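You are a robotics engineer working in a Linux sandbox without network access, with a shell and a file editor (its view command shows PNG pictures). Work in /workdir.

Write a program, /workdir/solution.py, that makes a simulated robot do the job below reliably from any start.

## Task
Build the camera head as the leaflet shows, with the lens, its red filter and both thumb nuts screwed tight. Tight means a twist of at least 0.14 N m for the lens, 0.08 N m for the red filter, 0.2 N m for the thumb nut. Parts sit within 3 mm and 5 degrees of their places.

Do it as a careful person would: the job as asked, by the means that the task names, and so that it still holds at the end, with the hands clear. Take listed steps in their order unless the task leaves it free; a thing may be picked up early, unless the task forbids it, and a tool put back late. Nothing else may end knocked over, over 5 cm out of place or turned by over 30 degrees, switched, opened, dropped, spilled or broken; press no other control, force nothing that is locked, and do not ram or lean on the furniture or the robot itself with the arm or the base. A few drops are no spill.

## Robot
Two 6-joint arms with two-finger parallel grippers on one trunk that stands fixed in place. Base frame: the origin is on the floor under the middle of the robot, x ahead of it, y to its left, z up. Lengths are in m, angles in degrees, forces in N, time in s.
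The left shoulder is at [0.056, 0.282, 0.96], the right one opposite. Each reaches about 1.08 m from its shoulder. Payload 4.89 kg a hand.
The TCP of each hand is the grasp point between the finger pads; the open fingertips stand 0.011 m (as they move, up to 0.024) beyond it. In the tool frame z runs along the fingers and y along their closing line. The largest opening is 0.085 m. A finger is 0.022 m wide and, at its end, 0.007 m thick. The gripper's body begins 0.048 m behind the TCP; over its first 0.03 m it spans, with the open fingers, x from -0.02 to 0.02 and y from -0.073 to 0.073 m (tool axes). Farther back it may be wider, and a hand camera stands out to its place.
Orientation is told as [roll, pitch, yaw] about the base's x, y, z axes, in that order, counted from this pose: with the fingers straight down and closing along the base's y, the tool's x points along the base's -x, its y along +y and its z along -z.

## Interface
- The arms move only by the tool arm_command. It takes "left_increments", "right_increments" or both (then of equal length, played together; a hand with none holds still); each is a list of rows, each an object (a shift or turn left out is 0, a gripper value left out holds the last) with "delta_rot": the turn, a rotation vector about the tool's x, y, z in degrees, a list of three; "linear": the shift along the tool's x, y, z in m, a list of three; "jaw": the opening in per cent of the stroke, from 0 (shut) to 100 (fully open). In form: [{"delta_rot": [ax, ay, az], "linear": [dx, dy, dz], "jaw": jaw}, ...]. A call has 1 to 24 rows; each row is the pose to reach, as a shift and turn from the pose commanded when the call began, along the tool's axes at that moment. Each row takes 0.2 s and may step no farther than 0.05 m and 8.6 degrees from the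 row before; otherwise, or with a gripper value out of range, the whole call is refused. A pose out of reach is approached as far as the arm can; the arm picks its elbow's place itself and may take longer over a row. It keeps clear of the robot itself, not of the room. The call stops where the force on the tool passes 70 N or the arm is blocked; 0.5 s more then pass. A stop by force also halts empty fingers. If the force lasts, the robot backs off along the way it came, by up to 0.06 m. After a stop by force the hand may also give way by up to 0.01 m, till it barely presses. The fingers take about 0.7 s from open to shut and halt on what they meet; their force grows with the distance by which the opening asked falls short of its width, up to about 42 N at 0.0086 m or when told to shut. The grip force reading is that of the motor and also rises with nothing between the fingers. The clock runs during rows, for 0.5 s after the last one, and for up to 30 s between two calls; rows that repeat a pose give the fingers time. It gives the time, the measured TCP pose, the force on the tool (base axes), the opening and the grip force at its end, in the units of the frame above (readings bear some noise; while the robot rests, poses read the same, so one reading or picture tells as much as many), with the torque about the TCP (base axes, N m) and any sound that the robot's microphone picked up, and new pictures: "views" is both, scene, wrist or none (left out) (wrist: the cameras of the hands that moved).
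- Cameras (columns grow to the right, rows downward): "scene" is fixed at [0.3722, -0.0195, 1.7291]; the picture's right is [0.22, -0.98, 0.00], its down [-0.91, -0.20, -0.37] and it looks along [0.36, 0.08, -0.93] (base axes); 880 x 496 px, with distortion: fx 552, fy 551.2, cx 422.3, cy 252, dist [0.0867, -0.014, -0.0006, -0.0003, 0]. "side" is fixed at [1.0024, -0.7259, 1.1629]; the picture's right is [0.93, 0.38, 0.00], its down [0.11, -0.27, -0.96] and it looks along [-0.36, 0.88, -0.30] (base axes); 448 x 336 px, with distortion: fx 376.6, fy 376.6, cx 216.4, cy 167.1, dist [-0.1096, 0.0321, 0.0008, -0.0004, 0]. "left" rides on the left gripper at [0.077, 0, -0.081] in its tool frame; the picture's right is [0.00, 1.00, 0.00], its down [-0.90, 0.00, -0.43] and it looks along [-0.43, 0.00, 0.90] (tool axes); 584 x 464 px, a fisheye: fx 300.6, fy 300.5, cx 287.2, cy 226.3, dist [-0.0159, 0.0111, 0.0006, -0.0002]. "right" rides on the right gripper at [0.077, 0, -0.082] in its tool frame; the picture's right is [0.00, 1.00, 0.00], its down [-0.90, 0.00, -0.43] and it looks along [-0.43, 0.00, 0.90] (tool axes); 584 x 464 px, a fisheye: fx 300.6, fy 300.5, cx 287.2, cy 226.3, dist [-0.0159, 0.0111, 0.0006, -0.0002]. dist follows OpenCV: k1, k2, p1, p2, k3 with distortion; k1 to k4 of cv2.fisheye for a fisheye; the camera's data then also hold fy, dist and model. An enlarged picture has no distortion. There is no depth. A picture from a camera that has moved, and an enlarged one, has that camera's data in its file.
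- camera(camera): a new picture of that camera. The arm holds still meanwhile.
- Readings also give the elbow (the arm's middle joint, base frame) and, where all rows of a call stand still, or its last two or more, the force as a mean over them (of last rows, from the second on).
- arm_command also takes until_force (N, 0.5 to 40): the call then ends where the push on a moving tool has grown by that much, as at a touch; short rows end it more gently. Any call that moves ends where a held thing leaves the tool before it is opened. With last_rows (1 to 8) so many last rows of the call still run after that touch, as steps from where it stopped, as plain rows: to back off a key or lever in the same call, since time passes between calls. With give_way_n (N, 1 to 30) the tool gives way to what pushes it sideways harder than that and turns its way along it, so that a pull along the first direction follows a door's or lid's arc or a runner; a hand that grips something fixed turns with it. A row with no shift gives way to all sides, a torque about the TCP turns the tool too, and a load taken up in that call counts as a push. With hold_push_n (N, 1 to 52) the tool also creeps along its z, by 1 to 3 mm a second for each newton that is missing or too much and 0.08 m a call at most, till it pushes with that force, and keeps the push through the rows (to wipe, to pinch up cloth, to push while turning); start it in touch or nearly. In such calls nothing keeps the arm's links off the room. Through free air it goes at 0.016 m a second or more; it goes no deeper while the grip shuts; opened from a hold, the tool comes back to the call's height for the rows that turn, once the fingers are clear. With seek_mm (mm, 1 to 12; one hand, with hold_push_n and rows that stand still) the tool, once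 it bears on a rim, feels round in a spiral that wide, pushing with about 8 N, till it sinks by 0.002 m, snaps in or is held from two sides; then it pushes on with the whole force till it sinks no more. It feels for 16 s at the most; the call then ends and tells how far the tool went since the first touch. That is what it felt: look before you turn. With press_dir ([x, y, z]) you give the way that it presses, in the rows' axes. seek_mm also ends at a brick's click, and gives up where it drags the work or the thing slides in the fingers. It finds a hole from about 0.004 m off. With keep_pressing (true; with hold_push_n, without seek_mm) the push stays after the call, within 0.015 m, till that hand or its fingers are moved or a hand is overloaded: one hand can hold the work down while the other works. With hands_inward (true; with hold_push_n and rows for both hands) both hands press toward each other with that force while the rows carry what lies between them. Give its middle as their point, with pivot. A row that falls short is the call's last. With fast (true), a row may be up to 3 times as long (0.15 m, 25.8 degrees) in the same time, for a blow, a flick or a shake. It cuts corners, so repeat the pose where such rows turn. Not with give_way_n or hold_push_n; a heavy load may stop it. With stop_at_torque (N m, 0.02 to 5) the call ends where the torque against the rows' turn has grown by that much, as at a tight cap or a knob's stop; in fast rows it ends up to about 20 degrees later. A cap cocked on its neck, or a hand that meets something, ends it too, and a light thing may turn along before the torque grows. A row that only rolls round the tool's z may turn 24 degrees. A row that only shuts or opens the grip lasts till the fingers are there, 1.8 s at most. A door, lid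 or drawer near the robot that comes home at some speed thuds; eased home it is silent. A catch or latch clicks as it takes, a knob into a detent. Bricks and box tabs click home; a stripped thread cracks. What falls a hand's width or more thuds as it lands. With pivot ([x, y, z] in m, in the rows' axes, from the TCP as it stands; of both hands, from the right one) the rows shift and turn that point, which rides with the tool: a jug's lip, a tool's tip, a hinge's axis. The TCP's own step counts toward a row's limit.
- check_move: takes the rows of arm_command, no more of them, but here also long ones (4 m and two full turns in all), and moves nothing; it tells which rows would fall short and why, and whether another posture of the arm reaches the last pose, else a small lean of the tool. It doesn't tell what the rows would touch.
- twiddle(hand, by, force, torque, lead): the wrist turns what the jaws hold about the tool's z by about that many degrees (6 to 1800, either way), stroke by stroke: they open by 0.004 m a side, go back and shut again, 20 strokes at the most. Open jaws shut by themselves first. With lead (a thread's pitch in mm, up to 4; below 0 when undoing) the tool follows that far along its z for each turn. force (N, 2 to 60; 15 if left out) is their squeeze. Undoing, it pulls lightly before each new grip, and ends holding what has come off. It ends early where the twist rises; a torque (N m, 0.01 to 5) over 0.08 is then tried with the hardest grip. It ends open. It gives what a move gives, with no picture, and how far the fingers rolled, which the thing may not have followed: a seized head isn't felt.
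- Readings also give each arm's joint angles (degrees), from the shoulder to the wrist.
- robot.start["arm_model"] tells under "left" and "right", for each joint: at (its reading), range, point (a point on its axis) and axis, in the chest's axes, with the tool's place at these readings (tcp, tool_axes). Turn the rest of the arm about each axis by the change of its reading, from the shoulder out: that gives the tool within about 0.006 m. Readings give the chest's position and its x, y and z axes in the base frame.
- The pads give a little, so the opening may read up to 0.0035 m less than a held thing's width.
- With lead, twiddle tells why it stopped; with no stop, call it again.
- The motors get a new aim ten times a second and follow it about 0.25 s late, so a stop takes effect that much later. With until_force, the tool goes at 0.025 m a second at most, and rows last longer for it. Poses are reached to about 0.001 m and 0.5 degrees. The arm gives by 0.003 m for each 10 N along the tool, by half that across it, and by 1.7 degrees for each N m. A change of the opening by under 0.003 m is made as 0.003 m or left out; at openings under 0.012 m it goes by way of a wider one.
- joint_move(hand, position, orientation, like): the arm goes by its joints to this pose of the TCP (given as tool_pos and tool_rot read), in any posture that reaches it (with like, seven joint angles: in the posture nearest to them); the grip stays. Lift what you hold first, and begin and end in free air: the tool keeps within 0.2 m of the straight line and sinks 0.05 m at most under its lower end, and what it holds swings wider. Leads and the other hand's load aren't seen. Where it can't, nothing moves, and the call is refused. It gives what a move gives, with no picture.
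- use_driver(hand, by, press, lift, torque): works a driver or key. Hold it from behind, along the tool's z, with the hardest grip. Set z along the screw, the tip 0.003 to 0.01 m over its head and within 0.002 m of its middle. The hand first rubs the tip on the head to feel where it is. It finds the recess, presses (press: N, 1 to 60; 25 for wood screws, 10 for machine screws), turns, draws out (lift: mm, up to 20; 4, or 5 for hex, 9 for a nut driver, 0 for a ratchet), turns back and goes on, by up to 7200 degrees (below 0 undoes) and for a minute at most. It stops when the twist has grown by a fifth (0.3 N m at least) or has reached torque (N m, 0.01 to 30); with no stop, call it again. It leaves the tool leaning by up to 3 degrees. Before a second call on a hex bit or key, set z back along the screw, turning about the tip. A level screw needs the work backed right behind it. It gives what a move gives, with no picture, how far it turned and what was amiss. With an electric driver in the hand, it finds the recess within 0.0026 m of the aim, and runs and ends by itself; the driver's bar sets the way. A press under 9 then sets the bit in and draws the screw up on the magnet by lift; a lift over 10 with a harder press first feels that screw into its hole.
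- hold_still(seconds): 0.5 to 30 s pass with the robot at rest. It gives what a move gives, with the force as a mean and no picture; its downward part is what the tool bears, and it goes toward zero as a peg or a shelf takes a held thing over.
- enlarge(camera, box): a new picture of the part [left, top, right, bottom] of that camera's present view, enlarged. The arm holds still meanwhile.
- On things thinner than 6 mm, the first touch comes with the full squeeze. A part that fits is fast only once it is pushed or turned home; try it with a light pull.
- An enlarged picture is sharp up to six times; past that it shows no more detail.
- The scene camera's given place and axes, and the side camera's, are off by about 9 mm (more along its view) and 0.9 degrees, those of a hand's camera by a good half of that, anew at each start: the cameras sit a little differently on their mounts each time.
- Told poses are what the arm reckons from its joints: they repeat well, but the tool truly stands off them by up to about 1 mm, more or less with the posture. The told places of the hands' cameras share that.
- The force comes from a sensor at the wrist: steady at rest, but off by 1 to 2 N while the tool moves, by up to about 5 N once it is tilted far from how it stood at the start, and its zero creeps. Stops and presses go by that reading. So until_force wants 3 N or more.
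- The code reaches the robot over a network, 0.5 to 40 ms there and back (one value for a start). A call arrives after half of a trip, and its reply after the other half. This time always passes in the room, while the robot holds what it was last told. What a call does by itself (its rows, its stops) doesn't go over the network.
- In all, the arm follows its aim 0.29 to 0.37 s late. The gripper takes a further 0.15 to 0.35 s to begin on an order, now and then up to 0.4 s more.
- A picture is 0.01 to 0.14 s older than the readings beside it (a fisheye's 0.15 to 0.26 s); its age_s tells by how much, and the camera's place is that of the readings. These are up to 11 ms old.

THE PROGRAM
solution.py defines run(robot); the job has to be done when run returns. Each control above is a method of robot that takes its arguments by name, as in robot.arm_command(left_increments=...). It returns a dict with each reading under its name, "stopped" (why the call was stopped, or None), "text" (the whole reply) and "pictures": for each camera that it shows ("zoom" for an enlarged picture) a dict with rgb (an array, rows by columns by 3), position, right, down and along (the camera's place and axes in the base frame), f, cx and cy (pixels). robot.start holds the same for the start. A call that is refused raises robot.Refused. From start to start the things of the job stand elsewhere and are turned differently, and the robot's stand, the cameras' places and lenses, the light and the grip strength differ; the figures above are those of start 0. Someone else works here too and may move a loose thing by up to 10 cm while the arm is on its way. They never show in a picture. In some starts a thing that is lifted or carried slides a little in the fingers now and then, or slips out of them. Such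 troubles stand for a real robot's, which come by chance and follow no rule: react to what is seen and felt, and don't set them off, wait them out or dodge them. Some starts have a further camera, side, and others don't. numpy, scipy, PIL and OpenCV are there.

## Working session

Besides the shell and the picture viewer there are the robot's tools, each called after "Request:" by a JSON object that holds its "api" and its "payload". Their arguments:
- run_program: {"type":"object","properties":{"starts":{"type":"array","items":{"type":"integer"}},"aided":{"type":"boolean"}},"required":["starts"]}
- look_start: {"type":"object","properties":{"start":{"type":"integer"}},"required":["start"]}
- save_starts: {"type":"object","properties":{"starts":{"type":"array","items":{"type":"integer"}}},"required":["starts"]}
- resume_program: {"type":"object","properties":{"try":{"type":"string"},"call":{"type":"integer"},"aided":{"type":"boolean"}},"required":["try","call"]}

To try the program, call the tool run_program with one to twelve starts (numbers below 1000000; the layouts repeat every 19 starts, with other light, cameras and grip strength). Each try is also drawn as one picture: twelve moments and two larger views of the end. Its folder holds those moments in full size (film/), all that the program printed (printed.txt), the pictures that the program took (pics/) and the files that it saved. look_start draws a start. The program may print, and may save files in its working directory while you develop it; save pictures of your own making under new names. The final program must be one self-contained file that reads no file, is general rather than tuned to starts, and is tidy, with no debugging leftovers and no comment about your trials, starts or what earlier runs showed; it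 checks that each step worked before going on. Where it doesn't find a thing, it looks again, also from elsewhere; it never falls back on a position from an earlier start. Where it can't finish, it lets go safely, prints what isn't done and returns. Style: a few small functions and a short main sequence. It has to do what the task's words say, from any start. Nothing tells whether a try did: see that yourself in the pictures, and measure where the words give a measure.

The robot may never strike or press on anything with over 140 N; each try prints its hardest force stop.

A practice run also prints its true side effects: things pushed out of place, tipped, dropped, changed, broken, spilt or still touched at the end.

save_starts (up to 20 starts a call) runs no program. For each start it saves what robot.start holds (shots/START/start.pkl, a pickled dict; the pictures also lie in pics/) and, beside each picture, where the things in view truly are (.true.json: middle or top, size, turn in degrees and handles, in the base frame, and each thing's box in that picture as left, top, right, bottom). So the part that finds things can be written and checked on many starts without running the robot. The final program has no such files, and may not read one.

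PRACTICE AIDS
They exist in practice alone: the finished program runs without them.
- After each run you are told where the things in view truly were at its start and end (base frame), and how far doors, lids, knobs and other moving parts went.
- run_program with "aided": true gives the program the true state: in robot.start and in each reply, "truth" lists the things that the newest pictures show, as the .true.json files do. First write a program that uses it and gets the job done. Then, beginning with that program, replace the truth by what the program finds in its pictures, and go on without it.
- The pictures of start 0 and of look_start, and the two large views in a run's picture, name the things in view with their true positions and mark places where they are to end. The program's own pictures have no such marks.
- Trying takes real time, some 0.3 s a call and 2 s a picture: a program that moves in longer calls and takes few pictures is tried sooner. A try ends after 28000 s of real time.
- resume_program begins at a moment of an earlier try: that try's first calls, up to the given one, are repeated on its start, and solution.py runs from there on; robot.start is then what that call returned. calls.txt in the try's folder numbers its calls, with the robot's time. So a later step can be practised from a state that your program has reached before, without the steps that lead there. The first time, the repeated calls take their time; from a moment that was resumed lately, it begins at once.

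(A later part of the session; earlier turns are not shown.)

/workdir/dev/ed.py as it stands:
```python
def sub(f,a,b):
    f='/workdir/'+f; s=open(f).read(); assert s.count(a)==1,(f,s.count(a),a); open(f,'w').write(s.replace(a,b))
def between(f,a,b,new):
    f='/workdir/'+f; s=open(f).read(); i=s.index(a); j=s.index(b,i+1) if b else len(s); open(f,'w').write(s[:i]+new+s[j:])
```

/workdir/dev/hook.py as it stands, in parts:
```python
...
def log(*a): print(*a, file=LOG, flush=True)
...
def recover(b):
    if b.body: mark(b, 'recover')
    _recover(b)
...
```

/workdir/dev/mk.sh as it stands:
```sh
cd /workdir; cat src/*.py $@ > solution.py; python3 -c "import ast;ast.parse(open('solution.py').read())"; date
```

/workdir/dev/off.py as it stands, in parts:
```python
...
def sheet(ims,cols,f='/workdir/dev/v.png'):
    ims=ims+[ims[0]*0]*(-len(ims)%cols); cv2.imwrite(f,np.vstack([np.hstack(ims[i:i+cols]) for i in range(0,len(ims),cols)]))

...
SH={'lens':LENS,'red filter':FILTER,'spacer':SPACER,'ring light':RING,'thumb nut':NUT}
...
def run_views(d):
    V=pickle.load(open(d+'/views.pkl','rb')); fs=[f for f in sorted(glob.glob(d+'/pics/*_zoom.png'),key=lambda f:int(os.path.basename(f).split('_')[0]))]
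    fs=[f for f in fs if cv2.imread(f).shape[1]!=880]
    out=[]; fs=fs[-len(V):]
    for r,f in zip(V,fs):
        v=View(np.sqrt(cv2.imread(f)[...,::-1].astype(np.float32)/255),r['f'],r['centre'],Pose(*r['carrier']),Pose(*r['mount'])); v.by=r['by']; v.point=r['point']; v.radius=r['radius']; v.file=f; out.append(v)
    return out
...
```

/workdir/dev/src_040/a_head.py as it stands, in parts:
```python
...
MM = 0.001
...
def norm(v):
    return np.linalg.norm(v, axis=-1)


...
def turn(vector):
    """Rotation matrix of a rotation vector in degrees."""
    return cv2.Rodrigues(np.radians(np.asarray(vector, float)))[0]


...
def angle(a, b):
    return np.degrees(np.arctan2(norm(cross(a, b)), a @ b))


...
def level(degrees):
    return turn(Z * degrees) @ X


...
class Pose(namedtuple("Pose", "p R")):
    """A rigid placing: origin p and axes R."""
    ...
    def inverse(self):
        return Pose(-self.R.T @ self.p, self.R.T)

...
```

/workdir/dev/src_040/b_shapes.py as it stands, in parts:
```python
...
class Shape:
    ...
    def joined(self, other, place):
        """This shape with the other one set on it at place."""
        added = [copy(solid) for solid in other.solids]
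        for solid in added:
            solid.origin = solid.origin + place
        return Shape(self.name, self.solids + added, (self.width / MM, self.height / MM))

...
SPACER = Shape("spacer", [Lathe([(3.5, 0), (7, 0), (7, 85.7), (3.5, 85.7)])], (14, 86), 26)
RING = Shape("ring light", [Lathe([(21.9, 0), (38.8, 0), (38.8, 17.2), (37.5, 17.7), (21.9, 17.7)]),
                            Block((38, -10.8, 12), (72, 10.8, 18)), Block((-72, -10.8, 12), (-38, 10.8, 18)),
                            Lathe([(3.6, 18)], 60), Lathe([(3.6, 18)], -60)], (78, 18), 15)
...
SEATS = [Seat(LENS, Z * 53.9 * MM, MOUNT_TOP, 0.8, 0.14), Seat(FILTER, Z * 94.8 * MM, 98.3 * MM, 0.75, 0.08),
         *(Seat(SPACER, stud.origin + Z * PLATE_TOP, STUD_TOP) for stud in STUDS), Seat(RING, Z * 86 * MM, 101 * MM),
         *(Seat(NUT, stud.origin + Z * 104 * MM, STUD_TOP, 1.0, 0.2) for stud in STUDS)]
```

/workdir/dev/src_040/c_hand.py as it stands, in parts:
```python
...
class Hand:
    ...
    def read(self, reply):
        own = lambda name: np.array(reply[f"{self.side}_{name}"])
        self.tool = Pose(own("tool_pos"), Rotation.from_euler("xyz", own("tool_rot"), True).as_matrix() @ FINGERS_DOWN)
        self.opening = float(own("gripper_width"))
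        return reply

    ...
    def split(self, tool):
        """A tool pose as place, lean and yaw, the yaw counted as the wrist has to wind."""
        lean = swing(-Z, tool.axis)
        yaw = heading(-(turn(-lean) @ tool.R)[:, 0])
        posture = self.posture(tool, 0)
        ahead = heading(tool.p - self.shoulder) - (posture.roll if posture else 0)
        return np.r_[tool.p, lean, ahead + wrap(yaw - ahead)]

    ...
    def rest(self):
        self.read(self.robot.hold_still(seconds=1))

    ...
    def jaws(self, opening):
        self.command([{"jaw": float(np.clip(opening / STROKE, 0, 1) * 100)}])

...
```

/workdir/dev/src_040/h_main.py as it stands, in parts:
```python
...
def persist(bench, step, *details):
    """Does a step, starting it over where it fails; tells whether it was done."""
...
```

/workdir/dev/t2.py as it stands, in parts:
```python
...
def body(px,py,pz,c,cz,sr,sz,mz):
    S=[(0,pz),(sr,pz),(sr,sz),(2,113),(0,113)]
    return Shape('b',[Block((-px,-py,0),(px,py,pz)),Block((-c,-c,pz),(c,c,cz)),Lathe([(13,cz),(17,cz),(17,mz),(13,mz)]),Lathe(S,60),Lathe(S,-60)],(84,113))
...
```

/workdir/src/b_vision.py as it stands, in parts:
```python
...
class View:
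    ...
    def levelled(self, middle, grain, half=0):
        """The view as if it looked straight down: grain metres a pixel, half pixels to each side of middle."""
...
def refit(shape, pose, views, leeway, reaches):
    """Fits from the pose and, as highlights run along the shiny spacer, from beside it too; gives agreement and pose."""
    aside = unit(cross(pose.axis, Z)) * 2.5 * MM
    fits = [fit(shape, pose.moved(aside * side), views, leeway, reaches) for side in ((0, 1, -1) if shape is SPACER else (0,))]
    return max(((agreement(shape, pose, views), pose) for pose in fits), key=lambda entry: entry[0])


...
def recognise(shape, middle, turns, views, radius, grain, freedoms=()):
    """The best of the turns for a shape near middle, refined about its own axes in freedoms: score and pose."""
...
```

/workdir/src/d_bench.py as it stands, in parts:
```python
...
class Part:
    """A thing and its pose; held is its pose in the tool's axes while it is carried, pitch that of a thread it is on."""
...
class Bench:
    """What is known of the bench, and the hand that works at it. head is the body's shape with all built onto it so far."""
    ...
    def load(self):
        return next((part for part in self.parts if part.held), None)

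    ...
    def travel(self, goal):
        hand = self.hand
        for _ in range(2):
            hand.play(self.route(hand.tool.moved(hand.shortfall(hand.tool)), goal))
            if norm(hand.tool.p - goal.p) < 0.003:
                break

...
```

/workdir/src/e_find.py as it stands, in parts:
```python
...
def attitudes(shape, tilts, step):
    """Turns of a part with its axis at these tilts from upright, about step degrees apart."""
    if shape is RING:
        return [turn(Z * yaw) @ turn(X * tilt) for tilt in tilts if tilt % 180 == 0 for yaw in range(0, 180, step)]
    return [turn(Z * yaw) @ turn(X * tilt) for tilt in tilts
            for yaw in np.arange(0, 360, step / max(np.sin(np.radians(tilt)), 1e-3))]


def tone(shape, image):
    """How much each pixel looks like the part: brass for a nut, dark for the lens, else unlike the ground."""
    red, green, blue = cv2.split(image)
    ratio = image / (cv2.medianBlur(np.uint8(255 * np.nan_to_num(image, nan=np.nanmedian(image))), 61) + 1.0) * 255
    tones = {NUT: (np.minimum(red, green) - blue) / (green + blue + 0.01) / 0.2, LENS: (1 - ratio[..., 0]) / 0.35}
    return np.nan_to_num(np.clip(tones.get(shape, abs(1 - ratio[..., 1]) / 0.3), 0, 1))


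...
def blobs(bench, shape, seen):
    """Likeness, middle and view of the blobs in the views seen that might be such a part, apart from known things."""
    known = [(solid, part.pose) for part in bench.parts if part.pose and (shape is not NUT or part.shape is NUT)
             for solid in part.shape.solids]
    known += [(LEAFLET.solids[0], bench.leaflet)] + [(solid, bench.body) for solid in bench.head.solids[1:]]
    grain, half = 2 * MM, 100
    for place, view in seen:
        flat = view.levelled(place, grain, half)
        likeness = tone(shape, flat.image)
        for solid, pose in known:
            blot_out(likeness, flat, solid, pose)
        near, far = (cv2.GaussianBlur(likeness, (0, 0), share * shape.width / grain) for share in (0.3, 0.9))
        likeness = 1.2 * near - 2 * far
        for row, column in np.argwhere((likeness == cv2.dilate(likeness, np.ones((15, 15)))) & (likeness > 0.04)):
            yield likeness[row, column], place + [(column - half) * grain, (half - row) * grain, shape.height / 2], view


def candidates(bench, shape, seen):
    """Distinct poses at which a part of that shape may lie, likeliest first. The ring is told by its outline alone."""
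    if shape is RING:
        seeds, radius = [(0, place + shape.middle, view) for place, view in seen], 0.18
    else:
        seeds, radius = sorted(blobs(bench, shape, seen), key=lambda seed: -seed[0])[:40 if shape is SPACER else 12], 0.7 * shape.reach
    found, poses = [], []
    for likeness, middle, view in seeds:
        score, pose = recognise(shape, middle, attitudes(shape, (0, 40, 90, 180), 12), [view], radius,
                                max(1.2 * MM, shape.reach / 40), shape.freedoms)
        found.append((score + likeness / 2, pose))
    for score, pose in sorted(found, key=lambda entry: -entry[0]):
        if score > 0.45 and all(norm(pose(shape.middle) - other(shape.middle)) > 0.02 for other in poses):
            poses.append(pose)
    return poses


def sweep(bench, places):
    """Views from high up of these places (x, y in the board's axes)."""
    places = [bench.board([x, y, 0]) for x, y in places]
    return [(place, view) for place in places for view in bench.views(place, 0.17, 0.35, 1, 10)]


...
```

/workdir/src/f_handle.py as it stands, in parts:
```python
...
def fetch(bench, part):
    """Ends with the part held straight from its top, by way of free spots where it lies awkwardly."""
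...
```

```bash
cd /workdir; bash dev/lg2.sh 041_start113; cut -c1-210 runs/041_start113/log.txt | grep -v "agree\|settle" | head -120; cat /tmp/t10.out
```

```text
=== 041_start113
 M:spac NO; M:spac NO; M:spac NO; M:spac NO; 0.43@89 M:spac NO; 0.49@89 0.52@90 0.52@90 0.52@90 0.47@92 M:spac; GF/l40/o28 b0.82 h(-46.1 -0.4 71.0|44 0)~1.1 down 0.69@0 0.69@180 M:spac; GT/l0/o28 b0.85 h(-0.1 -0.1 84.3|-0 0)~0.4 b0.85 h(-0.2 -0.1 84.6|-0 0)~0.5 fg32 in(-60.0 0.4 10.9) b0.88 ok-2.1 @ 364 t 933.1

#257 t689.3 rest<revive<run {'seconds': 1} p[688.1 162.8 964.1] r[0.0, 0.1, 43.6] F[-0.5, -0.2, 0.0] M[0.04, -0.06, 0.01] w0.0 g26  
== recover at call 257 cpu 1
#258 t690.8 rest<recover<recover {'seconds': 1} p[688.1 162.8 964.1] r[0.0, 0.1, 43.6] F[-0.2, -0.2, -0.1] M[0.03, -0.01, 0.01] w0.0 g26  
#259 t692.5 jaws<recover<recover  p[688.1 162.8 964.1] r[0.0, 0.1, 43.6] F[-0.2, -0.4, -0.1] M[0.06, -0.01, 0.0] w6.0 g0  
#260 t694.2 move<recover<recover  p[688.2 162.9 974. ] r[0.0, 0.1, 43.6] F[-0.3, -0.4, -0.7] M[0.06, -0.04, 0.0] w6.0 g0  
#261 t696.2 travel<views<measure  p[706.2 173.4 914.7] r[0.2, -10.1, 29.9] F[-0.1, -0.6, 0.0] M[0.1, 0.0, 0.02] w6.0 g0  
#262 view 0 views<measure<locate
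#263 t700.0 travel<views<measure  p[682.7 183.8 914.3] r[0.1, -9.8, 105.1] F[0.5, -0.8, -0.1] M[0.13, 0.09, 0.02] w6.0 g0  
#264 view 1 views<measure<locate
   measure spacer False [674.45 214.16 716.62] tilt 23.9 []
#265 t711.3 travel<views<sweep  p[690.7 152.4 999.7] r[0.5, 1.1, -49.8] F[0.0, -0.3, -0.1] M[0.03, 0.02, 0.0] w6.0 g0  
#266 t713.1 travel<views<sweep  p[ 693.1  147.6 1013.5] r[0.1, 0.0, -74.8] F[-0.4, -0.4, -0.9] M[0.06, -0.02, -0.01] w6.0 g0  
#267 view 2 views<sweep<whereabouts
#268 t724.0 travel<views<measure  p[652.6  22.1 914.1] r[0.4, -10.2, 29.6] F[0.3, -0.6, 0.1] M[0.09, 0.06, 0.01] w6.0 g0  
#269 view 3 views<measure<locate
#270 t727.7 travel<views<measure  p[649.9  -4.5 914.7] r[-0.4, -10.3, -44.9] F[-0.5, 0.0, -0.2] M[-0.01, -0.07, 0.0] w6.0 g0  
#271 view 4 views<measure<locate
   measure spacer False [627.44 -14.69 746.39] tilt 15.4 []
#272 t737.0 travel<views<measure  p[539.6  83.1 914.5] r[0.1, -9.9, 30.1] F[0.4, -0.5, -0.2] M[0.1, 0.04, 0.02] w6.0 g0  
#273 view 5 views<measure<locate
#274 t740.7 travel<views<measure  p[515.2  94.2 914.3] r[-0.2, -10.1, 105.0] F[0.4, -0.5, -0.1] M[0.1, 0.06, 0.03] w6.0 g0  
#275 view 6 views<measure<locate
   measure spacer False [497.7   42.6  795.03] tilt 9.7 []
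#276 t750.5 travel<views<measure  p[746.   75.1 914.3] r[0.0, -10.2, 29.9] F[-0.4, -0.4, -0.2] M[0.07, -0.06, 0.01] w6.0 g0  
#277 view 7 views<measure<locate
#278 t754.2 travel<views<measure  p[742.9  48.  914.8] r[-0.2, -9.9, -44.8] F[-0.1, -0.3, -0.2] M[0.03, 0.0, -0.01] w6.0 g0  
#279 view 8 views<measure<locate
   measure spacer False [727.81  48.51 756.83] tilt 89.8 []
#280 t763.6 travel<views<sweep  p[ 882.6 -243.1 1012.4] r[0.1, -9.9, -0.4] F[0.0, -0.2, 0.1] M[0.04, 0.01, -0.01] w6.0 g0  
#281 view 9 views<sweep<whereabouts
#282 t766.1 travel<views<sweep  p[ 781.4 -103.5 1012.7] r[-0.2, -0.2, 15.2] F[0.0, -0.6, -0.3] M[0.11, 0.0, 0.0] w6.0 g0  
#283 view 10 views<sweep<whereabouts
#284 t768.8 travel<views<sweep  p[ 633.4   36.1 1014.4] r[0.0, 0.0, 29.9] F[0.1, -0.3, -0.2] M[0.05, 0.0, -0.01] w6.0 g0  
#285 view 11 views<sweep<whereabouts
#286 t771.5 travel<views<sweep  p[ 483.   175.1 1014.1] r[0.0, -0.1, 44.9] F[0.0, -0.7, -0.2] M[0.11, 0.0, 0.0] w6.0 g0  
#287 view 12 views<sweep<whereabouts
#288 t773.9 travel<views<sweep  p[ 575.4  280.7 1002.9] r[0.0, -19.7, 45.3] F[0.3, -0.9, 0.0] M[0.14, 0.03, 0.05] w6.0 g0  
#289 view 13 views<sweep<whereabouts
#290 t776.4 travel<views<sweep  p[ 710.   159.5 1002.4] r[0.3, -20.3, 30.2] F[0.0, -0.3, -0.2] M[0.06, 0.01, 0.02] w6.0 g0  
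#291 view 14 views<sweep<whereabouts
#292 t778.9 travel<views<sweep  p[ 849.9   41.8 1003.8] r[0.1, -19.9, 14.6] F[-0.2, -0.5, -0.3] M[0.09, -0.01, 0.01] w6.0 g0  
#293 view 15 views<sweep<whereabouts
#294 t781.5 travel<views<sweep  p[ 955.9 -104.4  986.6] r[-0.5, -29.7, 15.4] F[-0.4, -0.5, 0.0] M[0.11, -0.06, 0.01] w6.0 g0  
#295 view 16 views<sweep<whereabouts
#296 t794.5 travel<views<measure  p[508.1  74.7 913.8] r[0.0, -10.4, 30.0] F[0.2, -0.7, 0.1] M[0.13, 0.03, 0.01] w6.0 g0  
#297 view 17 views<measure<locate
#298 t798.2 travel<views<measure  p[483.9  83.9 914.6] r[0.4, -10.2, 104.7] F[0.3, -0.5, -0.1] M[0.09, 0.06, 0.04] w6.0 g0  
#299 view 18 views<measure<locate
      fit 0.43@89
   measure spacer False [468.87  77.54 758.25] tilt 89.4 []
#300 t806.5 travel<views<measure  p[605.3 193.1 914.5] r[-0.2, -10.2, 45.2] F[-0.2, -0.6, 0.2] M[0.09, -0.03, 0.01] w6.0 g0  
#301 view 19 views<measure<locate
#302 t810.2 travel<views<measure  p[609.9 166.6 914.7] r[-0.2, -10.0, -30.2] F[-0.6, -0.2, 0.0] M[0.05, -0.07, 0.0] w6.0 g0  
#303 view 20 views<measure<locate
      fit 0.49@89
      fit 0.52@90
      fit 0.52@90
      fit 0.52@90
      fit 0.47@92
   measure spacer True [613.47 181.71 755.97] tilt 90.0 []
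   grip False open 28 lean 40 [-46.92   0.    71.29] axis [ 43.89  -0.   -36.83] yaw 90.00
#304 t821.2 jaws<pick<fetch  p[609.9 166.6 914.9] r[-0.2, -10.0, -30.2] F[-0.6, 0.1, 0.1] M[-0.01, -0.08, 0.0] w28.0 g0  
#305 t825.7 travel<pick<fetch  p[567.7 131.1 814.4] r[0.5, -40.3, 46.8] F[0.6, -1.3, 0.0] M[0.21, 0.08, 0.15] w28.0 g0  
#306 view 21 pick<fetch<install
#311 t833.9 feel<pick<fetch {'until_force': 6} p[587.6 153.1 781.5] r[0.7, -39.8, 46.7] F[0.5, -1.7, 0.0] M[0.24, 0.06, 0.14] w28.0 g0  
#316 t841.2 jaws<pick<fetch  p[586.8 153.1 781.6] r[0.5, -40.3, 46.8] F[0.7, -1.6, 0.0] M[0.26, 0.09, 0.18] w13.6 g32  
#317 t843.5 move<lift<pick  p[587.2 153.1 826.3] r[0.5, -40.2, 46.8] F[0.5, -1.4, -0.8] M[0.24, 0.04, 0.12] w13.6 g32  
   picked [-46.76  -0.08  71.8 ] axis [ 43.72   0.11 -37.03] yaw 180.00
== picked at call 317 cpu 55
#318 t848.8 travel<set_down<fetch  p[602.6  92.3 877.4] r[0.3, 49.9, -29.8] F[-0.5, -2.0, -1.8] M[0.28, 0.14, -0.11] w13.6 g32  
#319 view 22 regard<set_down<fetch
      best spacer 0.82 [581.25 104.61 796.36] axis [ 0.22 -0.23 57.29] yaw -30.04
   held [-46.11  -0.41  71.05] axis [ 43.63   0.17 -37.14] yaw -180.00 slid 1.08
#324 t862.7 feel<set_down<fetch {'until_force': 4} p[602.   93.3 831.1] r[-0.1, 49.4, -30.0] F[-0.4, -2.3, 0.4] M[0.3, 0.12, -0.13] w13.6 g32 row 11: TOUCH; cp now lies on the row's line, as far along as  
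#325 t864.0 jaws<let_go<set_down  p[602.   93.3 831.1] r[0.0, 49.4, -30.0] F[-0.4, -2.4, -1.0] M[0.29, 0.11, -0.14] w27.6 g0  
#326 t866.0 move<let_go<set_down  p[631.7  75.9 860.4] r[0.0, 49.4, -30.0] F[-0.7, -1.6, -1.6] M[0.24, 0.14, -0.09] w27.6 g0  
#327 t870.5 travel<views<measure  p[599.9 115.5 914. ] r[0.2, -9.8, 29.8] F[0.0, -0.9, 0.0] M[0.17, 0.01, 0.01] w27.6 g0  
#328 view 23 views<measure<locate
#329 t874.2 travel<views<measure  p[575.2 126.4 913.7] r[0.0, -10.1, 105.0] F[0.1, -0.7, -0.2] M[0.14, 0.03, 0.02] w27.6 g0  
#330 view 24 views<measure<locate
      fit 0.69@0
      fit 0.69@180
   measure spacer True [580.36 105.23 792.16] tilt 0.0 []
   grip True open 28 lean 0 [ 0.   -0.   84.36] axis [ -0.    0.  -57.3] yaw -150.00
#331 t876.4 jaws<pick<fetch  p[575.2 126.4 913.7] r[0.0, -10.1, 105.0] F[0.1, -0.9, -0.3] M[0.16, 0.02, 0.02] w27.6 g0  
#332 t880.0 travel<pick<fetch  p[580.4 104.9 878.8] r[0.1, 0.1, 30.1] F[-0.1, -0.1, 0.3] M[0.03, -0.01, 0.01] w27.6 g0  
#333 view 25 pick<fetch<install
#339 t890.0 feel<pick<fetch {'until_force': 6} p[580.3 105.5 834.1] r[0.2, 0.0, 30.2] F[-0.1, -0.2, 0.3] M[0.05, -0.02, 0.02] w27.6 g0  
#344 t897.3 jaws<pick<fetch  p[580.9 105.1 833.8] r[0.2, 0.0, 30.2] F[-0.4, -0.5, -0.1] M[0.07, -0.04, 0.01] w13.6 g32  
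#345 t899.5 move<lift<pick  p[580.3 105.5 878.6] r[0.2, 0.0, 30.2] F[0.1, -0.4, -0.6] M[0.07, 0.01, -0.01] w13.6 g32  
   picked [-0.01 -0.15 84.52] axis [  0.    0.2 -57.3] yaw 180.00
== picked at call 345 cpu 62
#346 t902.7 travel<present<install  p[732.9  92.2 975.8] r[-0.2, -0.3, 46.1] F[-0.2, -0.5, -0.1] M[0.07, -0.02, 0.02] w13.6 g32  
#347 view 26 sight_body<present<install
#348 view 27 sight_marks<sight_body<present
#349 view 28 sight_marks<sight_body<present
   resect 2 [0.03 0.01 0.03 0.  ] [776.94  51.14 750.36] axis [-0.   0.  57.3] yaw -43.71 
   body moved 0.04 []
#350 view 29 regard<present<install
      best spacer 0.85 [733.57  92.44 891.54] axis [-0.35 -0.05 57.29] yaw 46.04
   held [-0.12 -0.08 84.27] axis [ -0.07   0.05 -57.3 ] yaw 180.00 slid 0.38
== presented at call 350 cpu 69
#351 t911.5 move<aim<install  p[733.9  92.6 974.6] r[-0.1, 0.2, 46.6] F[0.1, -0.3, -0.4] M[0.05, 0.02, 0.02] w13.6 g32  
#356 view 30 regard<aim<install
      best spacer 0.85 [733.62  93.05 867.34] axis [ 0.01 -0.16 57.3 ] yaw 46.14
   held [-0.23 -0.12 84.57] axis [ -0.21   0.11 -57.3 ] yaw -180.00 slid 0.45
#357 t928.0 feel<insert<install {'until_force': 4} p[733.5  92.3 845.8] r[0.2, -0.3, 46.2] F[-0.6, -0.4, 0.9] M[0.06, -0.08, 0.0] w13.6 g32 row 22: TOUCH; cp now lies on the row's line, as far along as  
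   inserted [-60.02   0.41  10.87] axis [ 0.09 -0.09 57.3 ] yaw 89.91
== inserted at call 357 cpu 74
#358 t929.3 jaws<let_go<install  p[733.5  92.3 845.8] r[0.2, -0.3, 46.2] F[-0.4, -0.3, -0.1] M[0.07, -0.06, 0.01] w27.6 g0  
#359 t931.4 move<let_go<install  p[732.7  91.9 890.4] r[0.2, -0.3, 46.2] F[-0.2, -0.4, -0.7] M[0.09, -0.01, 0.0] w27.6 g0  
#360 t933.1 travel<confirm<install  p[733.6  92.3 920.9] r[0.3, 0.2, 46.2] F[-0.3, -0.4, -0.5] M[0.08, -0.04, 0.01] w27.6 g0  
#361 view 31 sight_body<confirm<install
#362 view 32 sight_marks<sight_body<confirm
#363 view 33 sight_marks<sight_body<confirm
   resect 2 [0.15 0.03 0.15 0.  ] [777.1   50.9  750.36] axis [-0.   0.  57.3] yaw -43.70 
   body moved 0.29 []
#364 view 34 confirm<install<step
      best spacer 0.88 [733.83  93.11 760.3 ] axis [-0.02 -0.1  57.3 ] yaw -43.70
   confirmed [733.72  92.35 762.36] axis [-0.   0.  57.3] yaw -43.70 []
0 152s cpu 3 0/47 | 0/-85 | lens(89) [lean49 t40 r-45 g14 a0]>(5,-10)r4 r-19 c6.5 | filt(0) r30 c8.4 | spac(0) r77 c8.4 | spac(0) r74 c8.4 | ligh(0) [lean29 t29 r6 g7 a6]>(11,-10)r0 r70 c24.7 | nut(0) r17 c5.4 | nut(0) r-15 c5.4
1 157s cpu 3 0/94 | 0/-35 | lens(89) [lean29 t59 r-115 g14 a0]>(0,-10)r-1 r39 c7.7 | filt(0) r-30 c8.4 | spac(0) r74 c8.4 | spac(0) r84 c8.4 | ligh(11) [lean11 t0 r-66 g7 a0] r-60 c24.7 | nut(0) r54 c5.4 | nut(49) [lean40 t10 r37 g14 a0]>(25,-6)r66 r44 c5.4
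2 186s cpu 13 0/36 | 0/-96 | lens(89) [lean0 t90 r51 g14 a0]>(-24,0)r74 [lean50 t40 r48 g14 a0]>(-16,-1)r-3 r-29 c6.5 | filt(0) r-79 c8.4 | spac(0) r76 c8.4 | spac(0) r73 c8.4 | ligh(0) r60 c24.7 | nut(0) [lean10 t10 r37 g14 a9]>(-2,-9)r-2 r-3 c5.4 | nut(0) [lean29 t29 r1 g14 a6]>(3,-9)r-6 r73 c8.4
3 183s cpu 4 0/34 | 0/-97 | lens(89) [lean29 t59 r-138 g14 a0]>(-14,-6)r20 r-81 c26.2 | filt(32) [lean13 t20 r-15 g14 a0]>(-16,-3)r-7 r-31 c8.4 | spac(0) r74 c8.4 | spac(0) r72 c8.4 | ligh(0) r58 c24.7 | nut(0) [lean10 t10 r-3 g14 a0]>(3,-9)r4 r4 c5.4 | nut(0) r82 c6.6
4 158s cpu 3 0/45 | 0/-86 | lens(89) [lean39 t49 r-24 g14 a0]>(3,-10)r0 r-20 c6.5 | filt(0) r29 c8.4 | spac(0) r75 c8.4 | spac(0) r73 c8.4 | ligh(10) [lean12 t20 r14 g7 a0]>(-16,-10)r3 r69 c24.7 | nut(0) r65 c10.2 | nut(0) r33 c5.4
5 162s cpu 8 0/48 | 0/-83 | lens(89) [lean14 t80 r-8 g14 a0]>(-5,-12)r30 [lean50 t39 r16 g14 a0]>(1,-10)r-1 r-7 c7.7 | filt(0) r-27 c8.4 | spac(0) r68 c8.4 | spac(0) r76 c8.4 | ligh(0) r72 c24.7 | nut(0) r78 c8.4 | nut(0) r-3 c5.4
6 164s cpu 3 0/48 | 0/-75 | lens(89) [lean49 t40 r-61 g14 a0]>(13,-8)r92 r-73 c26.2 | filt(25) [lean25 t0 r-52 g14 a0] r36 c8.4 | spac(0) r58 c8.4 | spac(0) r64 c8.4 | ligh(0) r76 c24.7 | nut(0) [lean10 t10 r2 g14 a0]>(-10,-8)r0 r58 c8.4 | nut(0) r4 c5.4
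7 138s cpu 2 0/44 | 0/-86 | lens(89) [lean49 t40 r4 g14 a0]>(-12,-8)r-3 r-20 c6.5 | filt(0) r-30 c8.4 | spac(0) r74 c8.4 | spac(0) r73 c8.4 | ligh(0) r69 c24.7 | nut(0) r24 c5.4 | nut(0) r-26 c5.4
8 162s cpu 8 0/40 | 0/-90 | lens(89) [lean14 t100 r24 g14 a0]>(-18,-5)r65 [lean40 t49 r41 g14 a0]>(-14,-10)r0 r-15 c7.7 | filt(0) r54 c8.4 | spac(0) r70 c8.4 | spac(0) r79 c8.4 | ligh(0) r64 c24.7 | nut(0) r80 c6.6 | nut(0) r-60 c5.4
9 170s cpu 8 0/48 | 0/-82 | lens(107) [lean2 t110 r88 g14 a0]>(-27,-4)r63 [lean50 t40 r34 g14 a0]>(-23,-11)r-2 r-17 c6.5 | filt(0) r82 c8.4 | spac(0) r68 c8.4 | spac(0) r77 c8.4 | ligh(0) [lean10 t10 r7 g7 a0]>(21,5)r-2 r72 c24.7 | nut(0) r58 c8.4 | nut(0) r27 c5.4
10 144s cpu 2 0/57 | 0/-73 | lens(89) [lean49 t40 r13 g14 a0]>(11,-9)r2 r-7 c6.5 | filt(0) r-77 c8.4 | spac(0) r77 c8.4 | spac(0) r76 c8.4 | ligh(0) r82 c24.7 | nut(0) r-62 c5.4 | nut(0) r-73 c6.6
11 152s cpu 3 0/41 | 0/-89 | lens(89) [lean22 t70 r-25 g14 a0]>(-20,-11)r109 r35 c26.2 | filt(0) r-24 c8.4 | spac(0) r71 c8.4 | spac(0) r70 c8.4 | ligh(0) r65 c24.7 | nut(0) r1 c5.4 | nut(0) r70 c10.2
12 143s cpu 2 0/42 | 0/-89 | lens(89) [lean39 t50 r52 g14 a0]>(-12,-9)r-8 r-3 c11.2 | filt(0) r-73 c8.4 | spac(0) r72 c8.4 | spac(0) r80 c8.4 | ligh(0) r66 c24.7 | nut(0) r52 c8.4 | nut(0) r-39 c5.4
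13 159s cpu 3 0/51 | 0/-79 | lens(89) [lean49 t40 r-31 g14 a0]>(-16,-10)r-4 r-14 c6.5 | filt(0) r55 c8.4 | spac(0) r71 c8.4 | spac(0) r80 c8.4 | ligh(0) r75 c24.7 | nut(0) [lean10 t10 r-52 g14 a0]>(-8,-9)r2 r11 c5.4 | nut(0) r70 c8.4
14 174s cpu 4 0/50 | 0/-82 | lens(89) [lean39 t50 r41 g14 a0]>(-18,-3)r5 r-25 c7.7 | filt(0) r44 c8.4 | spac(0) r70 c8.4 | spac(0) [lean10 t10 r0 g14 a0]>(-8,-10)r-2 r77 c8.4 | ligh(13) [lean36 t50 r166 g7 a-6]>(-16,-10)r27 r74 c24.7 | nut(0) r-29 c5.4 | nut(0) r-62 c5.4
15 146s cpu 2 0/41 | 0/-89 | lens(89) [lean49 t39 r43 g14 a0]>(3,-10)r0 r-23 c6.5 | filt(0) r86 c8.4 | spac(0) r71 c8.4 | spac(0) r70 c8.4 | ligh(0) r66 c24.7 | nut(0) r31 c5.4 | nut(0) r20 c5.4
16 155s cpu 3 0/37 | 0/-94 | lens(89) [lean49 t40 r11 g14 a0]>(0,-10)r-3 r-28 c6.5 | filt(0) r71 c8.4 | spac(0) r77 c8.4 | spac(0) r75 c8.4 | ligh(0) [lean10 t10 r3 g7 a0]>(25,-2)r0 r61 c24.7 | nut(0) r27 c5.4 | nut(0) r55 c8.4
17 150s cpu 3 0/48 | 0/-82 | lens(89) [lean22 t70 r-145 g14 a0]>(-6,-10)r88 r32 c26.2 | filt(0) r-77 c8.4 | spac(0) r68 c8.4 | spac(0) r77 c8.4 | ligh(0) r72 c24.7 | nut(0) r-31 c5.4 | nut(0) r77 c10.2
18 141s cpu 2 0/43 | 0/-88 | lens(89) [lean49 t39 r28 g14 a0]>(-16,-4)r32 r-72 c26.2 | filt(0) r-42 c8.4 | spac(0) r73 c8.4 | spac(0) r81 c8.4 | ligh(0) r67 c24.7 | nut(0) r-46 c5.4 | nut(0) r-18 c5.4
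```

```bash
cd /workdir; cat > dev/t34.py <<'E'
exec(open('/workdir/dev/off.py').read())
def bench_of(d,call):
    ST=pickle.load(open(d+'/states.pkl','rb')); st=ST[call]
    class R: start=pickle.load(open(d+'/start.pkl','rb'))
    b=Bench(R); b.board,b.body,b.leaflet=(Pose(*st[k]) for k in ('board','body','leaflet'))
    b.parts=[Part(SH[n],p and Pose(*p)) for n,p,h in st['parts'] if n!='spacer']
    for s in SEATS[:st['done']]: b.head=b.head.joined(s.shape,s.place)
    return b
T=np.array([.613,.181,.757]); ims=[]
for d,call in (('040_start113',256),('041_start113',257)):
    d='/workdir/runs/'+d; V=run_views(d); b=bench_of(d,call)
    for i,v in enumerate(V):
        if v.by[1]=='sweep' and 'whereabouts' in v.by and norm((v.point-T)[:2])<.17:
            seen=[(v.point,v)]
            seeds=sorted(blobs(b,SPACER,seen),key=lambda s:-s[0])
            near=[(k,round(float(s[0]),2),round(norm((s[1]-T)[:2])*1000)) for k,s in enumerate(seeds) if norm((s[1]-T)[:2])<.05]
            c=candidates(b,SPACER,seen)
            print(d[-12:],i,len(seeds),near,[(p(SPACER.middle)*1000).round().tolist()+[round(angle(p.axis,Z))] for p in c[:5]],flush=True)
            f=v.levelled(v.point,2*MM,100); ims+=[cv2.resize((np.nan_to_num(f.image[...,::-1])*255).astype(np.uint8),(300,300)),cv2.resize(cv2.cvtColor((tone(SPACER,f.image)*255).astype(np.uint8),cv2.COLOR_GRAY2BGR),(300,300))]
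sheet(ims[:16],4)
E
timeout 550 python3 dev/t34.py
```

```text
040_start113 83 31 [(16, 0.08, 41)] [[618.0, 189.0, 793.0, 88], [632.0, 8.0, 793.0, 37], [726.0, 63.0, 793.0, 99], [520.0, 73.0, 793.0, 39], [551.0, 42.0, 793.0, 55]]
040_start113 92 27 [(7, 0.2, 45), (10, 0.11, 42)] [[605.0, 178.0, 793.0, 84], [759.0, 97.0, 793.0, 77], [718.0, 57.0, 793.0, 84], [625.0, 238.0, 793.0, 25], [498.0, 322.0, 793.0, 84]]
040_start113 101 19 [(2, 0.27, 43), (16, 0.1, 44)] [[489.0, 63.0, 793.0, 87], [609.0, 159.0, 793.0, 76], [617.0, -10.0, 793.0, 177], [699.0, 176.0, 793.0, 84], [780.0, 69.0, 793.0, 84]]
040_start113 102 18 [(0, 0.26, 42)] [[464.0, 86.0, 793.0, 90], [591.0, 177.0, 793.0, 106], [486.0, 64.0, 793.0, 40], [448.0, 140.0, 793.0, 80], [370.0, 191.0, 793.0, 96]]
040_start113 103 21 [(2, 0.18, 44), (7, 0.09, 35)] [[595.0, 183.0, 793.0, 92], [750.0, 350.0, 793.0, 99], [582.0, 285.0, 793.0, 54], [772.0, 411.0, 793.0, 51], [657.0, 183.0, 793.0, 93]]
040_start113 104 16 [(5, 0.13, 19), (7, 0.13, 40)] [[761.0, 96.0, 793.0, 88], [722.0, 55.0, 793.0, 87], [611.0, 228.0, 793.0, 81], [654.0, 205.0, 793.0, 37]]
040_start113 114 24 [(7, 0.2, 45), (13, 0.1, 40)] [[605.0, 178.0, 793.0, 84], [759.0, 98.0, 793.0, 77], [717.0, 55.0, 793.0, 79], [497.0, 322.0, 793.0, 77], [630.0, 266.0, 793.0, 65]]
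040_start113 120 23 [(7, 0.2, 45), (10, 0.11, 42)] [[604.0, 178.0, 793.0, 84], [622.0, 235.0, 793.0, 19], [759.0, 97.0, 793.0, 77], [497.0, 323.0, 793.0, 82], [718.0, 56.0, 793.0, 81]]
040_start113 129 21 [(2, 0.27, 43), (17, 0.1, 44)] [[489.0, 64.0, 793.0, 87], [609.0, 159.0, 793.0, 79], [668.0, 176.0, 793.0, 34], [623.0, -14.0, 793.0, 166], [466.0, 84.0, 793.0, 79]]
040_start113 130 17 [(0, 0.26, 42)] [[464.0, 86.0, 793.0, 88], [591.0, 177.0, 793.0, 103], [486.0, 64.0, 793.0, 40], [449.0, 141.0, 793.0, 99], [370.0, 192.0, 793.0, 92]]
040_start113 131 20 [(3, 0.18, 44), (8, 0.09, 35)] [[595.0, 183.0, 793.0, 88], [582.0, 284.0, 793.0, 51], [772.0, 412.0, 793.0, 48]]
040_start113 132 15 [(5, 0.13, 19), (7, 0.12, 40)] [[629.0, 228.0, 793.0, 24], [761.0, 96.0, 793.0, 92], [722.0, 55.0, 793.0, 90], [770.0, 332.0, 793.0, 84], [654.0, 205.0, 793.0, 37]]
040_start113 143 25 [(0, 0.3, 42), (14, 0.11, 46)] [[480.0, 63.0, 793.0, 90], [600.0, 165.0, 793.0, 51], [619.0, -8.0, 793.0, 22], [446.0, 58.0, 793.0, 96], [458.0, 86.0, 793.0, 31]]
041_start113 2 28 [(15, 0.08, 42)] [[635.0, 11.0, 793.0, 32], [521.0, 73.0, 793.0, 39], [727.0, 64.0, 793.0, 82]]
041_start113 11 23 [(2, 0.27, 43), (18, 0.11, 44)] [[489.0, 63.0, 793.0, 87], [605.0, 163.0, 793.0, 81], [620.0, -10.0, 793.0, 6], [469.0, 45.0, 793.0, 99], [717.0, 96.0, 793.0, 77]]
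041_start113 12 19 [(0, 0.26, 42), (13, 0.11, 46)] [[464.0, 86.0, 793.0, 90], [591.0, 177.0, 793.0, 117], [494.0, 58.0, 793.0, 29], [448.0, 140.0, 793.0, 99], [370.0, 191.0, 793.0, 96]]
041_start113 13 26 [(6, 0.17, 44), (13, 0.09, 35)] [[595.0, 183.0, 793.0, 88], [750.0, 351.0, 793.0, 99], [582.0, 285.0, 793.0, 53]]
041_start113 14 18 [(6, 0.13, 19), (7, 0.13, 40)] [[762.0, 96.0, 793.0, 88], [721.0, 54.0, 793.0, 85], [629.0, 229.0, 793.0, 24], [770.0, 333.0, 793.0, 81]]
```

View /workdir/dev/v.png

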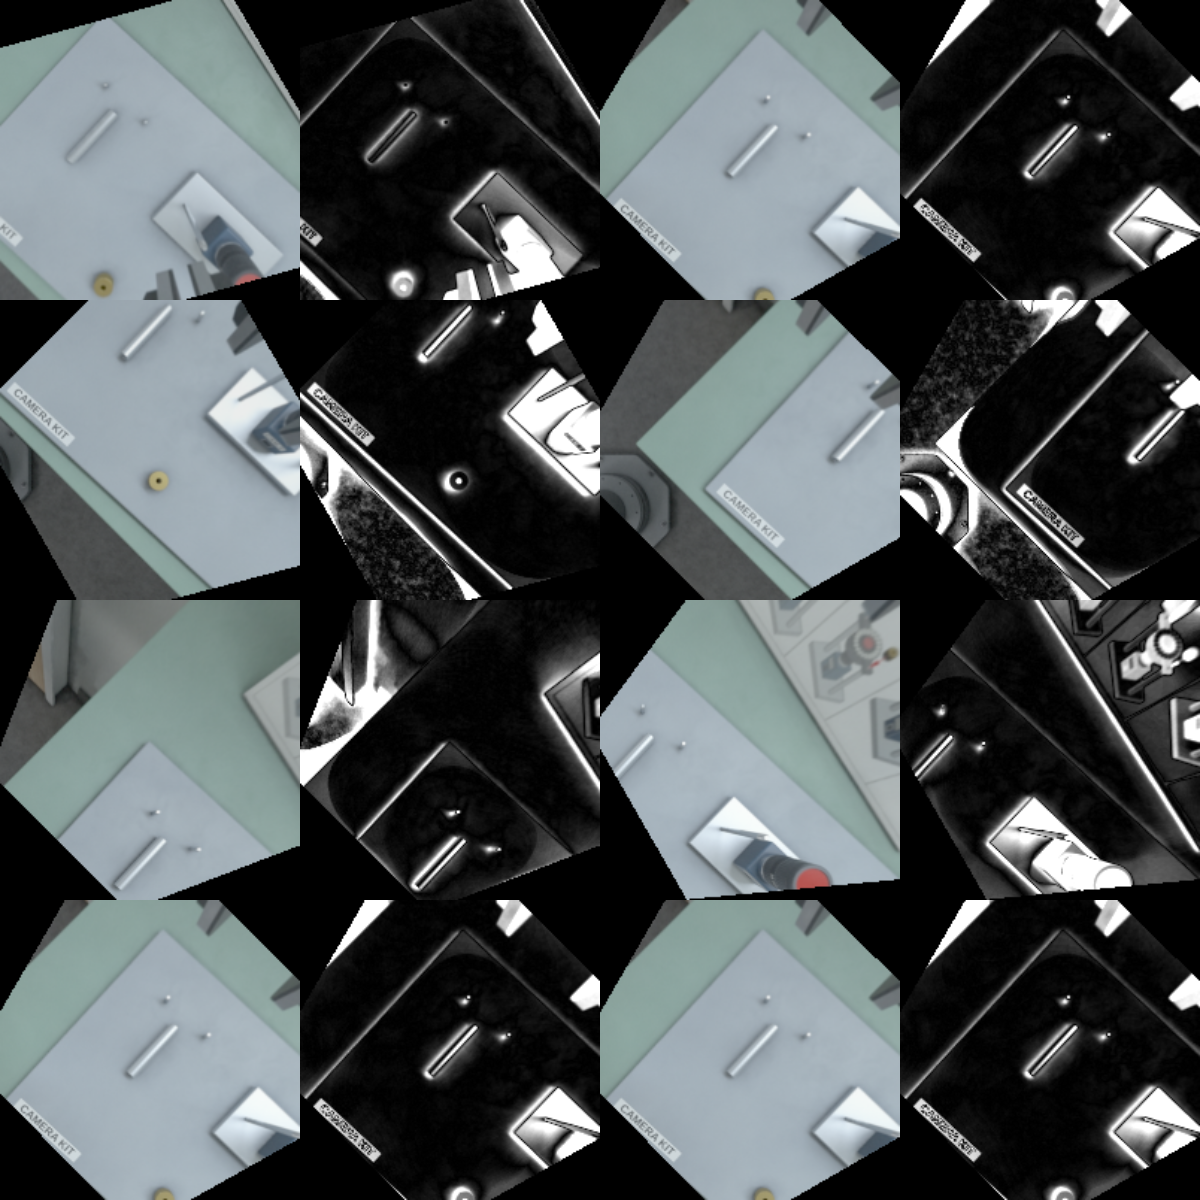

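```bash
cd /workdir; python3 - <<'E'
exec(open('dev/ed.py').read())
sub('src/e_find.py','''    """Likeness, middle and view of the blobs''','''    """Likeness, place and view of the blobs''')
sub('src/e_find.py','(half - row) * grain, shape.height / 2], view','(half - row) * grain, 0], view')
between('src/e_find.py','def candidates(','def sweep(','''def candidates(bench, shape, seen):
    """Distinct poses at which a part of that shape may lie, likeliest first. The ring is told by its outline alone."""
    seeds = [(0, *sight) for sight in seen] if shape is RING else sorted(blobs(bench, shape, seen), key=lambda seed: -seed[0])
    count, radius, rests = 12, 0.18 if shape is RING else 0.7 * shape.reach, [((0, 40, 90, 180), shape.height / 2)]
    if shape is SPACER:  # it is faint, often shows by one end only, and has its middle far lower when it lies
        count, radius, rests = 40, 1.2 * shape.reach, [((0,), shape.height / 2), ((90,), shape.width / 2)]
    found, poses = [], []
    for (likeness, place, view), (tilts, height) in product(seeds[:count], rests):
        score, pose = recognise(shape, place + Z * height, attitudes(shape, tilts, 12), [view], radius,
                                max(1.2 * MM, shape.reach / 40), shape.freedoms)
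        found.append((score + likeness / 2, pose))
    DEBUG.append(found)
    for score, pose in sorted(found, key=lambda entry: -entry[0]):
        if score > 0.45 and all(norm(pose(shape.middle) - other(shape.middle)) > 0.02 for other in poses):
            poses.append(pose)
    return poses


''')
E
cat > dev/t34.py <<'E'
DEBUG=[]
exec(open('/workdir/dev/off.py').read())
def bench_of(d,call):
    ST=pickle.load(open(d+'/states.pkl','rb')); st=ST[call]
    class R: start=pickle.load(open(d+'/start.pkl','rb'))
    b=Bench(R); b.board,b.body,b.leaflet=(Pose(*st[k]) for k in ('board','body','leaflet'))
    b.parts=[Part(SH[n],p and Pose(*p)) for n,p,h in st['parts'] if n!='spacer']
    for s in SEATS[:st['done']]: b.head=b.head.joined(s.shape,s.place)
    return b
for d,call,T,idx in (('040_start113',256,[.613,.181,.757],(83,92,101,102,103,104,143)),('041_start113',257,[.613,.181,.757],(2,11,12,13,14)),('040_start106',None,[.586,.0866,.793],None)):
    d='/workdir/runs/'+d; V=run_views(d); T=np.array(T)
    if not call: call=[int(l.split()[-3]) for l in open(d+'/log.txt') if l.startswith('== recover')][0]
    b=bench_of(d,call)
    for i,v in enumerate(V):
        if v.by[1]=='sweep' and 'whereabouts' in v.by and norm((v.point-T)[:2])<.17 and (not idx or i in idx):
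            seen=[(v.point,v)]; t0=time.time()
            c=candidates(b,SPACER,seen); sc={id(p):s for s,p in DEBUG[-1]}
            print(d[-12:],i,'%.0fs'%(time.time()-t0),' '.join('%s(%d,%d)@%d:%.2f/%.2f'%('*' if norm(p(SPACER.middle)-T)<.015 else '',*(b.board.inverse()(p(SPACER.middle))[:2]*1000),angle(p.axis,Z),sc[id(p)],refit(SPACER,p,[v],(3,3,3,5,5,0),(2,1.5,1,.7))[0]) for p in c[:5]),flush=True)
E
timeout 550 python3 dev/t34.py
```

```text
040_start113 83 9s *(-212,27)@91:0.75/0.67 (-69,42)@80:0.59/0.48 (-32,6)@102:0.48/0.31 (11,21)@90:0.48/0.30 (-227,-139)@99:0.48/0.73
040_start113 92 8s *(-211,28)@91:0.75/0.61 (-67,45)@80:0.63/0.42 (-27,43)@96:0.57/0.17 (-228,-140)@101:0.56/0.56 (-409,68)@80:0.52/0.59
040_start113 101 5s *(-204,31)@77:0.74/0.39 (-225,-143)@91:0.74/0.62 (-70,39)@77:0.67/0.40 (-238,-142)@2:0.61/0.49 (-25,41)@88:0.60/0.25
040_start113 102 5s *(-212,24)@115:0.82/0.56 (-252,-144)@90:0.73/0.62 (-232,-143)@113:0.73/0.65 (-301,-115)@99:0.60/0.57 (-235,-143)@1:0.55/0.50
040_start113 103 6s *(-210,28)@107:0.79/0.65 (-215,283)@96:0.55/0.57 (-264,54)@77:0.48/0.13 (-189,72)@31:0.47/0.44 (-412,97)@77:0.46/0.45
040_start113 104 4s (-31,78)@90:0.60/0.49 *(-204,29)@90:0.59/0.43 (-33,11)@86:0.57/0.57 (-27,40)@83:0.55/0.21 (-228,73)@23:0.53/0.31
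040_start113 143 7s (-227,-145)@93:0.74/0.61 *(-211,14)@110:0.74/0.33 (-75,-107)@22:0.65/0.34 (-252,-147)@7:0.57/0.48 (-195,-148)@9:0.56/0.45
041_start113 2 8s *(-211,28)@91:0.74/0.65 (-70,42)@83:0.60/0.48 (15,21)@90:0.50/0.34 (-32,4)@99:0.48/0.31 (29,56)@71:0.48/0.35
041_start113 11 6s (-226,-144)@91:0.76/0.63 *(-205,24)@75:0.75/0.34 (-24,48)@96:0.65/0.24 (-190,-143)@1:0.59/0.46 (-73,-107)@6:0.59/0.42
041_start113 12 5s *(-212,24)@116:0.79/0.56 (-252,-144)@88:0.74/0.62 (-301,-115)@100:0.60/0.57 (-239,-143)@7:0.58/0.47 (-217,-142)@1:0.57/0.44
041_start113 13 8s *(-210,28)@107:0.74/0.62 (-217,283)@99:0.55/0.55 (-268,398)@77:0.51/0.35 (-347,410)@88:0.47/0.34 (-413,97)@78:0.46/0.36
041_start113 14 4s (-33,10)@86:0.64/0.56 (-228,74)@23:0.61/0.26 *(-205,28)@90:0.59/0.69 (-9,39)@102:0.55/0.26 (25,256)@9:0.47/0.25
040_start106 71 4s *(-124,80)@2:0.88/0.55 (-30,79)@96:0.71/0.58 (-66,45)@64:0.68/0.62 (-16,41)@18:0.62/0.39 (-61,238)@99:0.59/0.33
```

```bash
cd /workdir; sed -i '/DEBUG.append/d' src/e_find.py; cat > dev/exp23.py <<'E'


def run(robot):
    b = Bench(robot); persist(b, get_bearings)
    rng = np.random.default_rng(int(abs(b.body.p[1]) * 1e5))
    b.to_do = SEATS[2:4]
    def drop(b):
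        part = next(p for p in b.parts if p.shape is SPACER)
        fetch(b, part)
        spot = b.board([rng.uniform(-.2, -.09), rng.uniform(0.0, .09), .12 + .084])
        b.travel(Pose(spot, turn(level(rng.uniform(0, 360)) * 14) @ b.hand.tool.R))
        b.hand.jaws(.03); b.hand.rest(); recover(b)
    while b.to_do:
        persist(b, drop)
        if not persist(b, install, b.to_do[0]): break
        b.to_do.pop(0)
    print('left', len(b.to_do))
E
bash dev/mk.sh dev/hook.py dev/exp23.py
```

```text
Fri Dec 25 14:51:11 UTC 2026
```

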